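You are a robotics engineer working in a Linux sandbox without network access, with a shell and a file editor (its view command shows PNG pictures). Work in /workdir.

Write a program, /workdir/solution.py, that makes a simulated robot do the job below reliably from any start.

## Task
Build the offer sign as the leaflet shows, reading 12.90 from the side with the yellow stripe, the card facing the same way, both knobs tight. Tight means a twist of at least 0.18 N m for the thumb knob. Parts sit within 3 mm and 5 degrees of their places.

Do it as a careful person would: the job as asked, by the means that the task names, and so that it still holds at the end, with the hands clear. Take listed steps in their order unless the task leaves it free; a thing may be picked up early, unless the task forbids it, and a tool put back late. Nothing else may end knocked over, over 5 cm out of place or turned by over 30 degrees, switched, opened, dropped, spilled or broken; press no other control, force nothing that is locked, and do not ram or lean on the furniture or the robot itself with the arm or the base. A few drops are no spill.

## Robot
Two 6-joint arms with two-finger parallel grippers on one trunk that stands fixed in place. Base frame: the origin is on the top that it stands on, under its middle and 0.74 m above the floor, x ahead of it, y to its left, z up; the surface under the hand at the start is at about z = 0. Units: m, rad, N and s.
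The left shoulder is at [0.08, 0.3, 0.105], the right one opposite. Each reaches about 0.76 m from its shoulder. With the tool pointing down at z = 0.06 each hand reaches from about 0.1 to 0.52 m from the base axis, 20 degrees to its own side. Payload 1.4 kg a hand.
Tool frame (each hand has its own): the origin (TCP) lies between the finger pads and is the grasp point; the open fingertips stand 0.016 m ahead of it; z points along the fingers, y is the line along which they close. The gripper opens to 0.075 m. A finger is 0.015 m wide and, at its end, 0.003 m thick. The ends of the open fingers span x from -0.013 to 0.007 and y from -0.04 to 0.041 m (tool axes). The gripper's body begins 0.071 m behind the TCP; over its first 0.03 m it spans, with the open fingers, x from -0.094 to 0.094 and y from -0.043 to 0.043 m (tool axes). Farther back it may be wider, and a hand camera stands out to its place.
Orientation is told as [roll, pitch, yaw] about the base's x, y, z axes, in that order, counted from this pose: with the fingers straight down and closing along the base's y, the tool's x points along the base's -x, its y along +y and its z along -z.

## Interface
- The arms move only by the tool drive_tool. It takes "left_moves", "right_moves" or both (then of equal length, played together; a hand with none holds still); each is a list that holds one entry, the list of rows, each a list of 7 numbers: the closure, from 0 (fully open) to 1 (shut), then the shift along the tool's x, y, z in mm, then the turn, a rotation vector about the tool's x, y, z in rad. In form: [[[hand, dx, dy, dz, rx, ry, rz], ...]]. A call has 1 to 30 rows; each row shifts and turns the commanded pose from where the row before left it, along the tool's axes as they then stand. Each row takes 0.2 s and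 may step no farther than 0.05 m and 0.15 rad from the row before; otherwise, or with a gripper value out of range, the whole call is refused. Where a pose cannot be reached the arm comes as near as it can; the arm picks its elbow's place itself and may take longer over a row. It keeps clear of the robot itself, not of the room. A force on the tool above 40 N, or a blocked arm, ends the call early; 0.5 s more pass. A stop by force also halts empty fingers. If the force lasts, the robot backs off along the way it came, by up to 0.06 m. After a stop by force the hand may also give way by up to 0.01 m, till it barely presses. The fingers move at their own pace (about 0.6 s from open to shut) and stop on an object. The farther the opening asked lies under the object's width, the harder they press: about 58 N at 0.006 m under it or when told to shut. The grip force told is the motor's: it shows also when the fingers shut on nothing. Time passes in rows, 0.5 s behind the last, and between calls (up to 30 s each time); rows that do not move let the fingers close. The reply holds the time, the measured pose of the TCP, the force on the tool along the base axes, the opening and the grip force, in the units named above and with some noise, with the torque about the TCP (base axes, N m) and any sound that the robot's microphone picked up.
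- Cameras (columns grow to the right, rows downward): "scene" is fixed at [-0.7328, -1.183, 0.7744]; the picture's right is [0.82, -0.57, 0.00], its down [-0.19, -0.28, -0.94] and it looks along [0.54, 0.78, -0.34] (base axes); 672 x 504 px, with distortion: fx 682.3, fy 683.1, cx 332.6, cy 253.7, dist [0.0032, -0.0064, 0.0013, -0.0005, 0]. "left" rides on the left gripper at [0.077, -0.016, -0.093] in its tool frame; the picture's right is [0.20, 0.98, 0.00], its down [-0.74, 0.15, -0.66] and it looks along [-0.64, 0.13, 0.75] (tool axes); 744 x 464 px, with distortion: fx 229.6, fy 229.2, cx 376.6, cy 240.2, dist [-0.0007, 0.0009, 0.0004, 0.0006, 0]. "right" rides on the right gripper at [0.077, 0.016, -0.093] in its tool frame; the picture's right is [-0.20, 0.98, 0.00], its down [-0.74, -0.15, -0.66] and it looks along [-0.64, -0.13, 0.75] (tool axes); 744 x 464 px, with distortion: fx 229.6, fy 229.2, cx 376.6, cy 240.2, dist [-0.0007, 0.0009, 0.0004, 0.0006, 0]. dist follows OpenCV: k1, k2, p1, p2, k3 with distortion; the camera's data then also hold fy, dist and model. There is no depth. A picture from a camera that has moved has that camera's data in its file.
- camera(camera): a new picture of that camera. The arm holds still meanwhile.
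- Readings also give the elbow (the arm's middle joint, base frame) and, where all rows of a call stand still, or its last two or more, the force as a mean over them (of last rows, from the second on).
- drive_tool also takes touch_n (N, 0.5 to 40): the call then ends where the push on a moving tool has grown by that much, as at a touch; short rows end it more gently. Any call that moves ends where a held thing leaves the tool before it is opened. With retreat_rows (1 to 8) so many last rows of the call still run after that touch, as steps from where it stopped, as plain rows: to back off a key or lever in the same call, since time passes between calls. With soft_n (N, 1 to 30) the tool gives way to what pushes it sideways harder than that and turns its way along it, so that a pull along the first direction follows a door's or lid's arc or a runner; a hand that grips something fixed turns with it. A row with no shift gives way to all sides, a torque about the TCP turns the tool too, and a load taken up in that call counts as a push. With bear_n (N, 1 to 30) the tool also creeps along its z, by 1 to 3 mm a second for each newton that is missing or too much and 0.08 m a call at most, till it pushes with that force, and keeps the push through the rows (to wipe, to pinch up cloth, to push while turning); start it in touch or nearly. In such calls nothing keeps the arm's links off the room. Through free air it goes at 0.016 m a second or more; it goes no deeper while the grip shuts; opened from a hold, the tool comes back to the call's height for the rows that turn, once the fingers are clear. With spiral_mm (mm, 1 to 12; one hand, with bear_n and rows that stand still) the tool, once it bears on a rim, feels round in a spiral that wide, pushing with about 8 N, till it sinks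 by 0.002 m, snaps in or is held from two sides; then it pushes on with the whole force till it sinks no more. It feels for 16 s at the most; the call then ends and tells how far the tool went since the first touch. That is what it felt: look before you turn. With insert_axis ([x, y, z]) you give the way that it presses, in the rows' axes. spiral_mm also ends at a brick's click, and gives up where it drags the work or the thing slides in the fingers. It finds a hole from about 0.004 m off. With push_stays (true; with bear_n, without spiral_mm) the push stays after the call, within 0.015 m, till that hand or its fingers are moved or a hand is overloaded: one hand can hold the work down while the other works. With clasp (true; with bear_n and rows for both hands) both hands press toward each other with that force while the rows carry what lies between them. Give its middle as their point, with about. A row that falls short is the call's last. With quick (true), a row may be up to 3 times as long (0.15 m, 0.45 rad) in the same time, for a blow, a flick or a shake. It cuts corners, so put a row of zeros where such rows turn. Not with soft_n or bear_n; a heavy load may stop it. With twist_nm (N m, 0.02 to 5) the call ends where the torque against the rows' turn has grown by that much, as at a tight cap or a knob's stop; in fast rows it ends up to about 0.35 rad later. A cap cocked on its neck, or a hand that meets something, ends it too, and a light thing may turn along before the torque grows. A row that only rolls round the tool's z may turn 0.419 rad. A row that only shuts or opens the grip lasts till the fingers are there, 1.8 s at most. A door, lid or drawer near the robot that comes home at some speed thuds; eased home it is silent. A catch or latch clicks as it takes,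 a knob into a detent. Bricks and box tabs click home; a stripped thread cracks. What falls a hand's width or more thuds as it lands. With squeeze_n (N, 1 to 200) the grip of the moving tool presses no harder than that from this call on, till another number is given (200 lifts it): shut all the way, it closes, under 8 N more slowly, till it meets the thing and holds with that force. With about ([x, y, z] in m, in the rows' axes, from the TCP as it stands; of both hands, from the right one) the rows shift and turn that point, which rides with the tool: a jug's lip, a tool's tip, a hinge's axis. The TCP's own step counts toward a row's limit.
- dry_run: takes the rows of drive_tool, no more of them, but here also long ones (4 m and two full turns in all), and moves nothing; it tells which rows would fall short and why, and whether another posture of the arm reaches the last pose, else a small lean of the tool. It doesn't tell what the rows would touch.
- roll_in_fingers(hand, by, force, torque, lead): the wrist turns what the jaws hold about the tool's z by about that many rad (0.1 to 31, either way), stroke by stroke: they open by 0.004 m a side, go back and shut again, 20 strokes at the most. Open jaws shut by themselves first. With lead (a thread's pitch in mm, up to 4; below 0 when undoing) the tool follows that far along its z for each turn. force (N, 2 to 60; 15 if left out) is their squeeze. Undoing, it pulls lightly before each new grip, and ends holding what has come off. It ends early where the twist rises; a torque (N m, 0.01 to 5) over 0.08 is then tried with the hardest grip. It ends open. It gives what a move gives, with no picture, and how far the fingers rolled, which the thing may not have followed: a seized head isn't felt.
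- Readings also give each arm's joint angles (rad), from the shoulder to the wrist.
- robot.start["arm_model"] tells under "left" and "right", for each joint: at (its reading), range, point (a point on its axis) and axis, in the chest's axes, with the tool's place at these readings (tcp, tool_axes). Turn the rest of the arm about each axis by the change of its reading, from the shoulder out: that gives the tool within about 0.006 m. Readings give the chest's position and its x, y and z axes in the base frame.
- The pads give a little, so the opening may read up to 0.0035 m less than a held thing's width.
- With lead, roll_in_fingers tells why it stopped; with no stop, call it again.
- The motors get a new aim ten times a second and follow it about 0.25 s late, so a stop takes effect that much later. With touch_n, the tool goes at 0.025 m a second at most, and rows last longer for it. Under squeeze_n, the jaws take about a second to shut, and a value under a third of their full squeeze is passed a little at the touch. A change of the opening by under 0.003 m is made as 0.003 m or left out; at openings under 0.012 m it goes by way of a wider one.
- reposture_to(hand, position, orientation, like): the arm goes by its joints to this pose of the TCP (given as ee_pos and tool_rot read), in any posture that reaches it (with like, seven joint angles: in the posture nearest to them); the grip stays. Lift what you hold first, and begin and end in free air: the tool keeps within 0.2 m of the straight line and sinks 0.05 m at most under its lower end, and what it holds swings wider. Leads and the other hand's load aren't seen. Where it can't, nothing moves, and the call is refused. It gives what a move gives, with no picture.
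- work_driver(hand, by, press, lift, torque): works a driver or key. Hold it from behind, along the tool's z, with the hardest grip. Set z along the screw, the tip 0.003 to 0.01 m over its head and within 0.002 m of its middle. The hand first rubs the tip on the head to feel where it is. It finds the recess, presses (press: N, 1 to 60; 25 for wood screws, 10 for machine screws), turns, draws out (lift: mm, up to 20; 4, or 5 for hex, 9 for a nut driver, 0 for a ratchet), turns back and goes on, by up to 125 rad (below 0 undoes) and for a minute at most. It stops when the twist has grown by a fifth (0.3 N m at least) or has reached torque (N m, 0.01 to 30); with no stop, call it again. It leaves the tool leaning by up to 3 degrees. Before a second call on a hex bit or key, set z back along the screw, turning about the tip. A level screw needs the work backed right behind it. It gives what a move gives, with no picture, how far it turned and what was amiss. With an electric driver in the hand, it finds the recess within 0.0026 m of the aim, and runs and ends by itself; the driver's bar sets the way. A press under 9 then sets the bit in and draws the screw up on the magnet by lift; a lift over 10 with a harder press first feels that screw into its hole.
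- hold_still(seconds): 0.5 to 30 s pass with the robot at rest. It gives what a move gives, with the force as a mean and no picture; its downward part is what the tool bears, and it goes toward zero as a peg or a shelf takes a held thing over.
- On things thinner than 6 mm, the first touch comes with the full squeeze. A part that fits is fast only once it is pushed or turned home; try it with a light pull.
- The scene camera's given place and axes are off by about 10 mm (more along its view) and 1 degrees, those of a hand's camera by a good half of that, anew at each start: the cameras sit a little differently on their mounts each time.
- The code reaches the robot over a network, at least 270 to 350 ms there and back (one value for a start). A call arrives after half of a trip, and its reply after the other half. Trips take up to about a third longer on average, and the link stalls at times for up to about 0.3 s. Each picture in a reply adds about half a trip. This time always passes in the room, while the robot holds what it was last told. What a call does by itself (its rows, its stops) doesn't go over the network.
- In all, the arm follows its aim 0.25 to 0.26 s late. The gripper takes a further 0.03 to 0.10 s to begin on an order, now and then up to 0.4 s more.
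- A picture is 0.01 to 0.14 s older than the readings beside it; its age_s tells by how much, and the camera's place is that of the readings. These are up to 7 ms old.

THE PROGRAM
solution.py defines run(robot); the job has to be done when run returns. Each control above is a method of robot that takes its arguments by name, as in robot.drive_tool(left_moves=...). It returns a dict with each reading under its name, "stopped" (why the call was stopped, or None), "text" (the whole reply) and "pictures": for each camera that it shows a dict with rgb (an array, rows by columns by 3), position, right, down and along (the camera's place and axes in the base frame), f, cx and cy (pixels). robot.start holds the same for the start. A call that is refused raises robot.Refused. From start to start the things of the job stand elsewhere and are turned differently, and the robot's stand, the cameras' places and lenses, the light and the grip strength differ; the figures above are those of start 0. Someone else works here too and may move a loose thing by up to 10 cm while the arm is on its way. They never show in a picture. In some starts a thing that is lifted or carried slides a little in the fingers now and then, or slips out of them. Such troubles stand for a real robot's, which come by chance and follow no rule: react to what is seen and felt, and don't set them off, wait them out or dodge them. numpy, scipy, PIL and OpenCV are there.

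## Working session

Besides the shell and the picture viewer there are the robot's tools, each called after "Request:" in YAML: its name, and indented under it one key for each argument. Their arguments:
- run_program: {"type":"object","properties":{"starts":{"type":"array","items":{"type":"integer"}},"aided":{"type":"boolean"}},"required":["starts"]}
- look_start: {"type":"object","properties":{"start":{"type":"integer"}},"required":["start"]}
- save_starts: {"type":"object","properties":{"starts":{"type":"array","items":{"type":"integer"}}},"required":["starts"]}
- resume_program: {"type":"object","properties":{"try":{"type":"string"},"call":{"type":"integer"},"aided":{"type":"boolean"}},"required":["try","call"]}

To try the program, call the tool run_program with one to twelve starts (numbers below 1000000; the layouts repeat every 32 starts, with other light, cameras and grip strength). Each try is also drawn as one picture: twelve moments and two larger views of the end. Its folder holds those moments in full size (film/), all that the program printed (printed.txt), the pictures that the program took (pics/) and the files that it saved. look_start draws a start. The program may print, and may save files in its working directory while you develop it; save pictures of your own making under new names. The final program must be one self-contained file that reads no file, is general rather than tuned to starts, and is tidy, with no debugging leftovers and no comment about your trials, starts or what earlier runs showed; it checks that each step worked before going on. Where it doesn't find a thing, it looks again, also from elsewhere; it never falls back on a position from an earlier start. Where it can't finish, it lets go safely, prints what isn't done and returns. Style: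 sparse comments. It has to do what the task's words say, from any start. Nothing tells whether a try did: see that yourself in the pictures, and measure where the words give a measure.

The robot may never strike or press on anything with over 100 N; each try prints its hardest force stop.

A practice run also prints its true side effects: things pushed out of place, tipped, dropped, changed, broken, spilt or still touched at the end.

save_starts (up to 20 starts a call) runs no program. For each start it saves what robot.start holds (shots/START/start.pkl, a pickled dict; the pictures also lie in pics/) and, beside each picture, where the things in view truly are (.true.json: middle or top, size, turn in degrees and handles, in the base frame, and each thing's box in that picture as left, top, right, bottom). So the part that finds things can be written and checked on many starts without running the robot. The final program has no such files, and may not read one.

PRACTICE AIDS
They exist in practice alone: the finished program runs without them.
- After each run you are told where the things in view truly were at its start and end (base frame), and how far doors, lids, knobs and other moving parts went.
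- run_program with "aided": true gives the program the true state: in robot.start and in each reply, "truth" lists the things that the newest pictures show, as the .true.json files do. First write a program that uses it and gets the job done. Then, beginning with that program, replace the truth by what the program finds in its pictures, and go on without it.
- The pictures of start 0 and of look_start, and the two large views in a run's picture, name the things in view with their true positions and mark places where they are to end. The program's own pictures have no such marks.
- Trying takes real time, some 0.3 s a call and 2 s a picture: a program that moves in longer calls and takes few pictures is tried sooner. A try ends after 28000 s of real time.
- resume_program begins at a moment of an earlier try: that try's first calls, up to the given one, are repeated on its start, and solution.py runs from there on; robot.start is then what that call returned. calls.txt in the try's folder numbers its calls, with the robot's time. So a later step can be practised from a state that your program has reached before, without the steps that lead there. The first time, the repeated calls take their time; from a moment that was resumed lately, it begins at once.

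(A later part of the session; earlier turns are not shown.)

Request:
run_program:
  starts: [27,28,29,31,54,55,36,38]
  aided: true

```text
start 27: the program ran to its end; ended at 1736 s after 756 calls; force stops 0; side effects: none; picture: runs/028_start27/film.png
truly, at the start (base frame, m): tile rail middle [0.418, -0.015, 0.007], turned -3.0 degrees; card rail middle [0.266, 0.185, 0.01], turned 104.0 degrees; top rail middle [0.469, 0.168, 0.006], turned -2.0 degrees; sign post middle [0.356, -0.163, 0.091], turned -92.0 degrees; sign post middle [0.353, -0.223, 0.091], turned -92.0 degrees; offer card middle [0.399, -0.195, 0.043], turned -92.0 degrees; figure one tile middle [0.173, -0.377, 0.025], turned -25.0 degrees; figure two tile middle [0.055, -0.447, 0.025], turned 164.0 degrees; decimal point tile middle [0.378, -0.504, 0.025], turned 131.0 degrees; figure nine tile middle [0.264, -0.369, 0.025], turned -150.0 degrees; figure zero tile middle [0.111, -0.604, 0.025], turned 166.0 degrees; thumb knob middle [0.193, 0.066, 0.01], turned -69.0 degrees; thumb knob middle [0.051, -0.145, 0.01], turned 85.0 degrees; post holder middle [0.375, -0.194, 0.012], turned -92.0 degrees; offer sign leaflet middle [0.569, -0.357, 0.133], turned -87.0 degrees; sign base middle [0.2, -0.2, 0.018], turned -90.0 degrees
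truly, at the end (base frame, m): tile rail middle [0.2, -0.2, 0.047], turned 90.0 degrees; card rail middle [0.2, -0.2, 0.104], turned 90.0 degrees; top rail middle [0.197, -0.2, 0.179], turned -92.0 degrees; sign post middle [0.2, -0.1, 0.099], turned -90.0 degrees; sign post middle [0.2, -0.3, 0.099], turned -90.0 degrees; offer card middle [0.2, -0.2, 0.136], turned -90.0 degrees; decimal point tile middle [0.2, -0.196, 0.073], turned -90.0 degrees; figure nine tile middle [0.2, -0.222, 0.073], turned -90.0 degrees; figure zero tile middle [0.2, -0.26, 0.073], turned -90.0 degrees; thumb knob middle [0.193, 0.066, 0.01], turned -69.0 degrees; thumb knob middle [0.051, -0.145, 0.01], turned 85.0 degrees; figure six tile middle [0.185, -0.48, 0.025], turned -92.0 degrees; figure three tile middle [0.265, -0.55, 0.025], turned -86.0 degrees; sign base middle [0.2, -0.2, 0.018], turned -90.0 degrees
BAD []
ODD 155 ['every row is in reach']
ODD 269 ['every row is in reach']
ODD 310 ['every row is in reach']
ODD 349 ['every row is in reach']
ODD 413 ['every row is in reach']
ODD 459 ['every row is in reach']
FAILED in the top rail Failure('there is no place to set the top rail down')
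STOP 749 stopped in row 15 (left hand): the force on the tool changed by as much as was asked; the commanded pose now lies on the row's line, as far along as the tool got
cpu 133 calls 756 rss 494

start 28: the program ran to its end; ended at 2310 s after 988 calls; force stops 0; side effects: none; picture: runs/028_start28/film.png
truly, at the start (base frame, m): tile rail middle [0.197, 0.155, 0.007], turned 6.0 degrees; card rail middle [0.402, 0.255, 0.01], turned -83.0 degrees; top rail middle [0.57, 0.098, 0.006], turned 137.0 degrees; sign post middle [0.385, 0.017, 0.091], turned -84.0 degrees; sign post middle [0.391, -0.043, 0.091], turned -84.0 degrees; offer card middle [0.432, -0.008, 0.043], turned -84.0 degrees; figure one tile middle [0.345, -0.329, 0.025], turned -74.0 degrees; decimal point tile middle [0.421, -0.293, 0.025], turned -130.0 degrees; figure nine tile middle [0.253, -0.266, 0.025], turned 24.0 degrees; figure zero tile middle [0.174, -0.378, 0.025], turned 27.0 degrees; thumb knob middle [0.08, 0.002, 0.01], turned 11.0 degrees; thumb knob middle [0.201, 0.226, 0.01], turned -142.0 degrees; figure three tile middle [0.315, -0.4, 0.025], turned -86.0 degrees; figure six tile middle [0.235, -0.33, 0.025], turned -92.0 degrees; offer sign leaflet middle [0.616, -0.279, 0.133], turned -94.0 degrees; post holder middle [0.408, -0.011, 0.012], turned -84.0 degrees
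truly, at the end (base frame, m): tile rail middle [0.25, -0.05, 0.047], turned 90.0 degrees; card rail middle [0.25, -0.05, 0.104], turned -90.0 degrees; top rail middle [0.25, -0.049, 0.168], turned 90.0 degrees; sign post middle [0.25, 0.05, 0.099], turned -92.0 degrees; sign post middle [0.25, -0.15, 0.099], turned -93.0 degrees; offer card middle [0.25, -0.05, 0.136], turned -90.0 degrees; figure one tile middle [0.251, 0.014, 0.073], turned -90.0 degrees; figure two tile middle [0.251, -0.019, 0.073], turned -90.0 degrees; decimal point tile middle [0.25, -0.045, 0.073], turned -90.0 degrees; figure nine tile middle [0.25, -0.072, 0.073], turned -90.0 degrees; figure zero tile middle [0.25, -0.109, 0.073], turned -90.0 degrees; thumb knob middle [0.25, -0.15, 0.184], turned -145.0 degrees; thumb knob middle [0.25, 0.05, 0.184], turned 97.0 degrees; figure three tile middle [0.315, -0.4, 0.025], turned -86.0 degrees; figure six tile middle [0.235, -0.33, 0.025], turned -92.0 degrees; lane divider middle [0.27, -0.699, 0.026], turned -92.0 degrees
BAD []
ODD 290 ['every row is in reach']
ODD 316 ["right hand would fall short: row 5, 6, 7, 8, 9, 10, 11, 12 (row 5: the arm would meet the robot's body; short by 0.004 m and 0.175 rad; another posture of the arm reaches the last pose)"]
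ODD 442 ['every row is in reach']
ODD 613 ['every row is in reach']
DONE
cpu 143 calls 988 rss 476

start 29: the program ran to its end; ended at 2439 s after 1087 calls; force stops 0; side effects: none; picture: runs/028_start29/film.png
truly, at the start (base frame, m): tile rail middle [0.227, 0.35, 0.007], turned -75.0 degrees; card rail middle [0.332, 0.322, 0.01], turned -99.0 degrees; top rail middle [0.425, 0.464, 0.006], turned -73.0 degrees; sign post middle [0.295, 0.114, 0.091], turned -92.0 degrees; sign post middle [0.293, 0.054, 0.091], turned -92.0 degrees; offer card middle [0.338, 0.082, 0.043], turned -92.0 degrees; figure one tile middle [0.32, -0.062, 0.025], turned 112.0 degrees; figure two tile middle [0.148, -0.24, 0.025], turned 117.0 degrees; decimal point tile middle [0.407, -0.047, 0.025], turned -90.0 degrees; figure nine tile middle [0.268, -0.186, 0.025], turned -159.0 degrees; figure zero tile middle [0.368, -0.149, 0.025], turned -27.0 degrees; thumb knob middle [0.508, 0.294, 0.01], turned 10.0 degrees; thumb knob middle [0.127, 0.432, 0.01], turned -14.0 degrees; figure three tile middle [0.265, -0.3, 0.025], turned -86.0 degrees; offer sign leaflet middle [0.574, -0.15, 0.133], turned -90.0 degrees; figure six tile middle [0.185, -0.23, 0.025], turned -92.0 degrees
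truly, at the end (base frame, m): tile rail middle [0.2, 0.05, 0.047], turned -90.0 degrees; card rail middle [0.2, 0.05, 0.104], turned 90.0 degrees; top rail middle [0.201, 0.051, 0.168], turned 90.0 degrees; sign post middle [0.2, 0.15, 0.099], turned -92.0 degrees; sign post middle [0.2, -0.05, 0.099], turned 177.0 degrees; offer card middle [0.2, 0.05, 0.136], turned -90.0 degrees; figure one tile middle [0.2, 0.113, 0.073], turned -90.0 degrees; figure two tile middle [0.2, 0.079, 0.073], turned -90.0 degrees; decimal point tile middle [0.2, 0.053, 0.073], turned -90.0 degrees; figure nine tile middle [0.2, 0.026, 0.073], turned -90.0 degrees; figure zero tile middle [0.2, -0.01, 0.073], turned -91.0 degrees; thumb knob middle [0.2, -0.05, 0.184], turned -51.0 degrees; thumb knob middle [0.2, 0.15, 0.184], turned 122.0 degrees; lane divider middle [0.22, -0.599, 0.026], turned -92.0 degrees; lane divider middle [0.22, -0.646, 0.026], turned -89.0 degrees; violet price fence middle [0.33, -0.615, 0.026], turned -90.0 degrees
BAD []
ODD 224 ['every row is in reach']
ODD 307 ["right hand would fall short: row 12 (row 12: the arm would meet the robot's body; short by 0.026 m and 0.035 rad; no clear posture reaches the last pose from here; it does with the tool turned by [-0.244, 0.471, 0.017] rad about the base axes)"]
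ODD 308 ["right hand would fall short: row 12 (row 12: the arm would meet the robot's body; short by 0.024 m and 0.035 rad; no clear posture reaches the last pose from here; it does with the tool turned by [-0.227, 0.454, 0.087] rad about the base axes)"]
ODD 309 ["right hand would fall short: row 12 (row 12: the arm would meet the robot's body; short by 0.026 m and 0.035 rad; no clear posture reaches the last pose from here; it does with the tool turned by [-0.244, 0.471, 0.017] rad about the base axes)"]
ODD 310 ["right hand would fall short: row 12 (row 12: the arm would meet the robot's body; short by 0.026 m and 0.035 rad; no clear posture reaches the last pose from here; it does with the tool turned by [-0.244, 0.471, 0.017] rad about the base axes)"]
ODD 311 ["right hand would fall short: row 12 (row 12: the arm would meet the robot's body; short by 0.024 m and 0.035 rad; no clear posture reaches the last pose from here; it does with the tool turned by [-0.227, 0.454, 0.087] rad about the base axes)"]
ODD 312 ["right hand would fall short: row 12 (row 12: the arm would meet the robot's body; short by 0.017 m and 0.017 rad; no clear posture reaches the last pose from here; it does with the tool turned by [-0.105, 0.209, 0.105] rad about the base axes)"]
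ODD 313 ["right hand would fall short: row 12 (row 12: the arm would meet the robot's body; short by 0.02 m and 0.017 rad; no clear posture reaches the last pose from here; it does with the tool turned by [-0.227, 0.454, 0.157] rad about the base axes)"]
ODD 314 ['right hand would fall short: row 8, 9, 10, 11, 12 (row 8: the arm would meet the other arm; short by 0.031 m and 0.244 rad; no clear posture reaches the last pose from here; it does with the tool turned by [-0.122, 0.227, -0.07] rad about the base axes)']
ODD 688 ['every row is in reach']
DONE
cpu 159 calls 1087 rss 529

start 31: the program ran to its end; ended at 2749 s after 1197 calls; force stops 0; side effects: ps six tipped; ps six was pushed out of place; picture: runs/028_start31/film.png
truly, at the start (base frame, m): tile rail middle [0.22, 0.37, 0.007], turned 104.0 degrees; card rail middle [0.542, 0.275, 0.01], turned 77.0 degrees; top rail middle [0.378, 0.333, 0.006], turned 90.0 degrees; sign post middle [0.356, 0.066, 0.091], turned -96.0 degrees; offer card middle [0.397, 0.032, 0.043], turned -96.0 degrees; figure one tile middle [0.419, -0.279, 0.025], turned 173.0 degrees; figure two tile middle [0.381, -0.184, 0.025], turned -97.0 degrees; decimal point tile middle [0.503, 0.129, 0.025], turned 10.0 degrees; figure nine tile middle [0.481, -0.024, 0.025], turned -37.0 degrees; figure zero tile middle [0.141, -0.299, 0.025], turned -130.0 degrees; thumb knob middle [0.451, 0.412, 0.01], turned 6.0 degrees; thumb knob middle [0.136, 0.068, 0.01], turned 63.0 degrees; figure three tile middle [0.315, -0.3, 0.025], turned -86.0 degrees; figure six tile middle [0.235, -0.23, 0.025], turned -92.0 degrees; offer sign leaflet middle [0.624, -0.15, 0.133], turned -90.0 degrees; post holder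 middle [0.373, 0.034, 0.012], turned -96.0 degrees
truly, at the end (base frame, m): tile rail middle [0.25, 0.05, 0.047], turned -90.0 degrees; card rail middle [0.25, 0.05, 0.104], turned -90.0 degrees; top rail middle [0.25, 0.051, 0.168], turned -90.0 degrees; sign post middle [0.25, 0.15, 0.099], turned -92.0 degrees; sign post middle [0.25, -0.05, 0.099], turned -93.0 degrees; offer card middle [0.25, 0.05, 0.136], turned -90.0 degrees; figure zero tile middle [0.25, -0.01, 0.073], turned -90.0 degrees; thumb knob middle [0.25, 0.15, 0.184], turned -83.0 degrees; thumb knob middle [0.25, -0.05, 0.184], turned 22.0 degrees; lane divider middle [0.27, -0.599, 0.026], turned -92.0 degrees; lane divider middle [0.27, -0.646, 0.026], turned -89.0 degrees; figure three tile middle [0.315, -0.3, 0.025], turned -86.0 degrees; violet price fence middle [0.38, -0.615, 0.026], turned -90.0 degrees; lane divider middle [0.27, -0.693, 0.026], turned -91.0 degrees; aloe price fence middle [0.42, -0.615, 0.026], turned -90.0 degrees; back stop middle [0.38, -0.725, 0.048], turned -90.0 degrees
BAD []
ODD 220 ['every row is in reach']
ODD 552 ['left hand would fall short: row 5, 6, 7, 8, 9, 10, 11, 12 (row 5: the arm would meet the other arm; short by 0.003 m and 0.017 rad; no clear posture reaches the last pose from here)']
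DONE
cpu 183 calls 1197 rss 520

start 54: the program ran to its end; ended at 2695 s after 1161 calls; force stops 0; side effects: none; picture: runs/028_start54/film.png
truly, at the start (base frame, m): tile rail middle [0.176, 0.51, 0.007], turned -50.0 degrees; card rail middle [0.378, 0.427, 0.01], turned -86.0 degrees; top rail middle [0.469, 0.411, 0.006], turned -82.0 degrees; sign post middle [0.363, 0.095, 0.091], turned -98.0 degrees; sign post middle [0.355, 0.036, 0.091], turned -98.0 degrees; offer card middle [0.403, 0.06, 0.043], turned -98.0 degrees; figure one tile middle [0.248, -0.204, 0.025], turned 61.0 degrees; figure two tile middle [0.527, 0.15, 0.025], turned 25.0 degrees; decimal point tile middle [0.082, 0.129, 0.025], turned 43.0 degrees; figure nine tile middle [0.126, 0.077, 0.025], turned -15.0 degrees; figure zero tile middle [0.4, -0.262, 0.025], turned 178.0 degrees; thumb knob middle [0.142, 0.246, 0.01], turned -143.0 degrees; figure three tile middle [0.315, -0.2, 0.025], turned -86.0 degrees; sign base middle [0.25, 0.15, 0.018], turned -90.0 degrees; offer sign leaflet middle [0.58, -0.129, 0.133], turned -92.0 degrees; violet price fence middle [0.38, -0.515, 0.026], turned -90.0 degrees
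truly, at the end (base frame, m): tile rail middle [0.25, 0.15, 0.047], turned 90.0 degrees; card rail middle [0.25, 0.15, 0.104], turned -90.0 degrees; top rail middle [0.25, 0.15, 0.168], turned 90.0 degrees; sign post middle [0.25, 0.25, 0.099], turned -92.0 degrees; sign post middle [0.25, 0.05, 0.099], turned 177.0 degrees; offer card middle [0.25, 0.15, 0.136], turned -90.0 degrees; figure one tile middle [0.25, 0.213, 0.073], turned -90.0 degrees; figure two tile middle [0.25, 0.18, 0.073], turned -90.0 degrees; decimal point tile middle [0.25, 0.154, 0.073], turned -90.0 degrees; figure nine tile middle [0.25, 0.127, 0.073], turned -90.0 degrees; figure zero tile middle [0.249, 0.089, 0.073], turned -90.0 degrees; thumb knob middle [0.25, 0.05, 0.184], turned -62.0 degrees; thumb knob middle [0.25, 0.25, 0.184], turned 78.0 degrees; lane divider middle [0.27, -0.499, 0.026], turned -92.0 degrees; lane divider middle [0.27, -0.546, 0.026], turned -89.0 degrees; lane divider middle [0.27, -0.593, 0.026], turned -91.0 degrees
BAD []
ODD 131 ['every row is in reach']
ODD 269 ['every row is in reach']
ODD 270 ['right hand would fall short: row 6, 7, 8, 9, 10, 11, 12 (row 6: the arm would meet the other arm; short by 0.007 m and 0.017 rad; another posture of the arm reaches the last pose)']
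ODD 435 ['right hand would fall short: row 3, 4, 5, 6, 7, 8, 9, 10, 11, 12 (row 3: the arm would meet the other arm; short by 0.012 m and 0.122 rad; no clear posture reaches the last pose from here)']
ODD 749 ['every row is in reach']
ODD 969 ['every row is in reach']
DONE
cpu 207 calls 1161 rss 529

start 55: the program ran to its end; ended at 2466 s after 1086 calls; force stops 0; side effects: none; picture: runs/028_start55/film.png
truly, at the start (base frame, m): tile rail middle [0.21, 0.481, 0.007], turned -85.0 degrees; card rail middle [0.321, 0.37, 0.01], turned -89.0 degrees; top rail middle [0.456, 0.453, 0.006], turned 62.0 degrees; sign post middle [0.335, 0.15, 0.091], turned -83.0 degrees; sign post middle [0.342, 0.09, 0.091], turned -83.0 degrees; offer card middle [0.382, 0.126, 0.043], turned -83.0 degrees; figure one tile middle [0.233, -0.128, 0.025], turned -112.0 degrees; figure two tile middle [0.298, -0.144, 0.025], turned 122.0 degrees; decimal point tile middle [0.344, -0.216, 0.025], turned -109.0 degrees; figure nine tile middle [0.106, 0.056, 0.025], turned -2.0 degrees; figure zero tile middle [0.173, -0.314, 0.025], turned 33.0 degrees; thumb knob middle [0.11, 0.169, 0.01], turned -26.0 degrees; thumb knob middle [0.263, 0.387, 0.01], turned 174.0 degrees; figure three tile middle [0.265, -0.25, 0.025], turned -86.0 degrees; post holder middle [0.359, 0.123, 0.012], turned -83.0 degrees; figure six tile middle [0.185, -0.18, 0.025], turned -92.0 degrees
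truly, at the end (base frame, m): tile rail middle [0.2, 0.1, 0.047], turned 90.0 degrees; card rail middle [0.2, 0.1, 0.104], turned -90.0 degrees; top rail middle [0.2, 0.1, 0.168], turned -90.0 degrees; sign post middle [0.2, 0.2, 0.099], turned -92.0 degrees; sign post middle [0.2, 0.0, 0.099], turned 177.0 degrees; offer card middle [0.2, 0.1, 0.136], turned -90.0 degrees; figure zero tile middle [0.2, 0.04, 0.073], turned -91.0 degrees; thumb knob middle [0.2, 0.0, 0.184], turned -85.0 degrees; thumb knob middle [0.2, 0.2, 0.184], turned 43.0 degrees; lane divider middle [0.22, -0.549, 0.026], turned -92.0 degrees; lane divider middle [0.22, -0.596, 0.026], turned -89.0 degrees; violet price fence middle [0.33, -0.565, 0.026], turned -90.0 degrees; lane divider middle [0.22, -0.643, 0.026], turned -91.0 degrees; aloe price fence middle [0.37, -0.565, 0.026], turned -90.0 degrees; back stop middle [0.33, -0.675, 0.048], turned -90.0 degrees; back stop middle [0.37, -0.675, 0.048], turned -90.0 degrees
BAD []
ODD 419 ['every row is in reach']
ODD 462 ['every row is in reach']
ODD 720 ["right hand out of reach, approached as far as the arm can: row 1 (row 1: the arm can't take that pose from this posture; short by 0.008 m and 0.017 rad)"]
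ODD 904 ['every row is in reach']
DONE
cpu 156 calls 1086 rss 521

start 36: the program ran to its end; ended at 3226 s after 1344 calls; force stops 0; side effects: none; picture: runs/028_start36/film.png
truly, at the start (base frame, m): tile rail middle [0.054, 0.719, 0.007], turned -82.0 degrees; card rail middle [0.325, 0.818, 0.01], turned -107.0 degrees; top rail middle [0.591, 0.759, 0.006], turned -45.0 degrees; sign post middle [0.34, 0.497, 0.091], turned -92.0 degrees; sign post middle [0.338, 0.437, 0.091], turned -92.0 degrees; offer card middle [0.383, 0.466, 0.043], turned -92.0 degrees; figure one tile middle [0.247, 0.094, 0.025], turned -163.0 degrees; figure two tile middle [0.133, 0.345, 0.025], turned 77.0 degrees; decimal point tile middle [0.103, 0.122, 0.025], turned 114.0 degrees; figure nine tile middle [0.162, 0.097, 0.025], turned 116.0 degrees; figure zero tile middle [0.405, 0.304, 0.025], turned -135.0 degrees; thumb knob middle [0.114, 0.447, 0.01], turned 158.0 degrees; thumb knob middle [0.343, 0.661, 0.01], turned 90.0 degrees; back stop middle [0.38, -0.325, 0.048], turned -90.0 degrees; back stop middle [0.42, -0.325, 0.048], turned -90.0 degrees; back stop middle [0.46, -0.325, 0.048], turned -90.0 degrees
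truly, at the end (base frame, m): tile rail middle [0.25, 0.45, 0.047], turned -90.0 degrees; card rail middle [0.25, 0.45, 0.104], turned -90.0 degrees; top rail middle [0.251, 0.451, 0.168], turned -90.0 degrees; sign post middle [0.25, 0.55, 0.099], turned -2.0 degrees; sign post middle [0.25, 0.35, 0.099], turned -93.0 degrees; offer card middle [0.25, 0.45, 0.136], turned -90.0 degrees; figure one tile middle [0.251, 0.514, 0.073], turned -90.0 degrees; figure two tile middle [0.251, 0.481, 0.073], turned -90.0 degrees; decimal point tile middle [0.25, 0.455, 0.073], turned -91.0 degrees; figure nine tile middle [0.25, 0.427, 0.073], turned -90.0 degrees; figure zero tile middle [0.249, 0.39, 0.073], turned -90.0 degrees; thumb knob middle [0.25, 0.35, 0.184], turned 179.0 degrees; thumb knob middle [0.25, 0.55, 0.184], turned 178.0 degrees; sign base middle [0.25, 0.45, 0.018], turned -90.0 degrees; post holder middle [0.359, 0.466, 0.012], turned -92.0 degrees; lane divider middle [0.27, -0.293, 0.026], turned -91.0 degrees
BAD []
ODD 285 ['left hand would fall short: row 7, 8, 9, 10, 11, 12 (row 7: the arm would meet the other arm; short by 0.038 m and 0.314 rad; another posture of the arm reaches the last pose)']
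ODD 328 ['every row is in reach']
STOP 731 stopped in row 7 (left hand): the held thing left the tool; the commanded pose is now the measured one
STOP 895 stopped in row 7 (left hand): the held thing left the tool; the commanded pose is now the measured one
ODD 1135 ['every row is in reach']
DONE
cpu 219 calls 1344 rss 531

start 38: the program ran to its end; ended at 3820 s after 1620 calls; force stops 0; side effects: none; picture: runs/028_start38/film.png
truly, at the start (base frame, m): tile rail middle [0.445, 0.396, 0.007], turned 115.0 degrees; card rail middle [0.579, 0.257, 0.01], turned -135.0 degrees; top rail middle [0.647, 0.254, 0.006], turned -135.0 degrees; sign post middle [0.463, 0.066, 0.091], turned -156.0 degrees; sign post middle [0.408, 0.042, 0.091], turned -156.0 degrees; offer card middle [0.453, 0.013, 0.043], turned -156.0 degrees; figure one tile middle [0.327, -0.047, 0.025], turned -168.0 degrees; figure two tile middle [0.147, -0.151, 0.025], turned 74.0 degrees; decimal point tile middle [0.223, -0.065, 0.025], turned 7.0 degrees; figure nine tile middle [0.282, -0.203, 0.025], turned -162.0 degrees; figure zero tile middle [0.045, 0.079, 0.025], turned 19.0 degrees; thumb knob middle [0.677, -0.011, 0.01], turned 120.0 degrees; thumb knob middle [0.45, 0.24, 0.01], turned 6.0 degrees; offer sign leaflet middle [0.392, -0.289, 0.133], turned -135.0 degrees; sign base middle [0.283, 0.141, 0.018], turned -135.0 degrees; post holder middle [0.443, 0.035, 0.012], turned -156.0 degrees
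truly, at the end (base frame, m): tile rail middle [0.283, 0.141, 0.047], turned 45.0 degrees; card rail middle [0.283, 0.141, 0.104], turned -135.0 degrees; top rail middle [0.284, 0.142, 0.168], turned 45.0 degrees; sign post middle [0.354, 0.212, 0.099], turned -137.0 degrees; sign post middle [0.212, 0.071, 0.099], turned -138.0 degrees; offer card middle [0.283, 0.141, 0.136], turned -135.0 degrees; figure one tile middle [0.328, 0.187, 0.073], turned -135.0 degrees; figure two tile middle [0.304, 0.163, 0.073], turned -135.0 degrees; decimal point tile middle [0.286, 0.144, 0.073], turned -135.0 degrees; figure nine tile middle [0.267, 0.126, 0.073], turned -135.0 degrees; figure zero tile middle [0.241, 0.099, 0.073], turned -135.0 degrees; thumb knob middle [0.212, 0.071, 0.184], turned 7.0 degrees; thumb knob middle [0.354, 0.212, 0.184], turned 19.0 degrees; offer sign leaflet middle [0.392, -0.289, 0.133], turned -135.0 degrees; peach price fence middle [-0.039, -0.477, 0.026], turned -135.0 degrees; aloe price fence middle [-0.067, -0.449, 0.026], turned -135.0 degrees
BAD []
ODD 417 ['every row is in reach']
ODD 571 ['every row is in reach']
ODD 1330 ['heard: thud']
DONE
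cpu 374 calls 1620 rss 537
```

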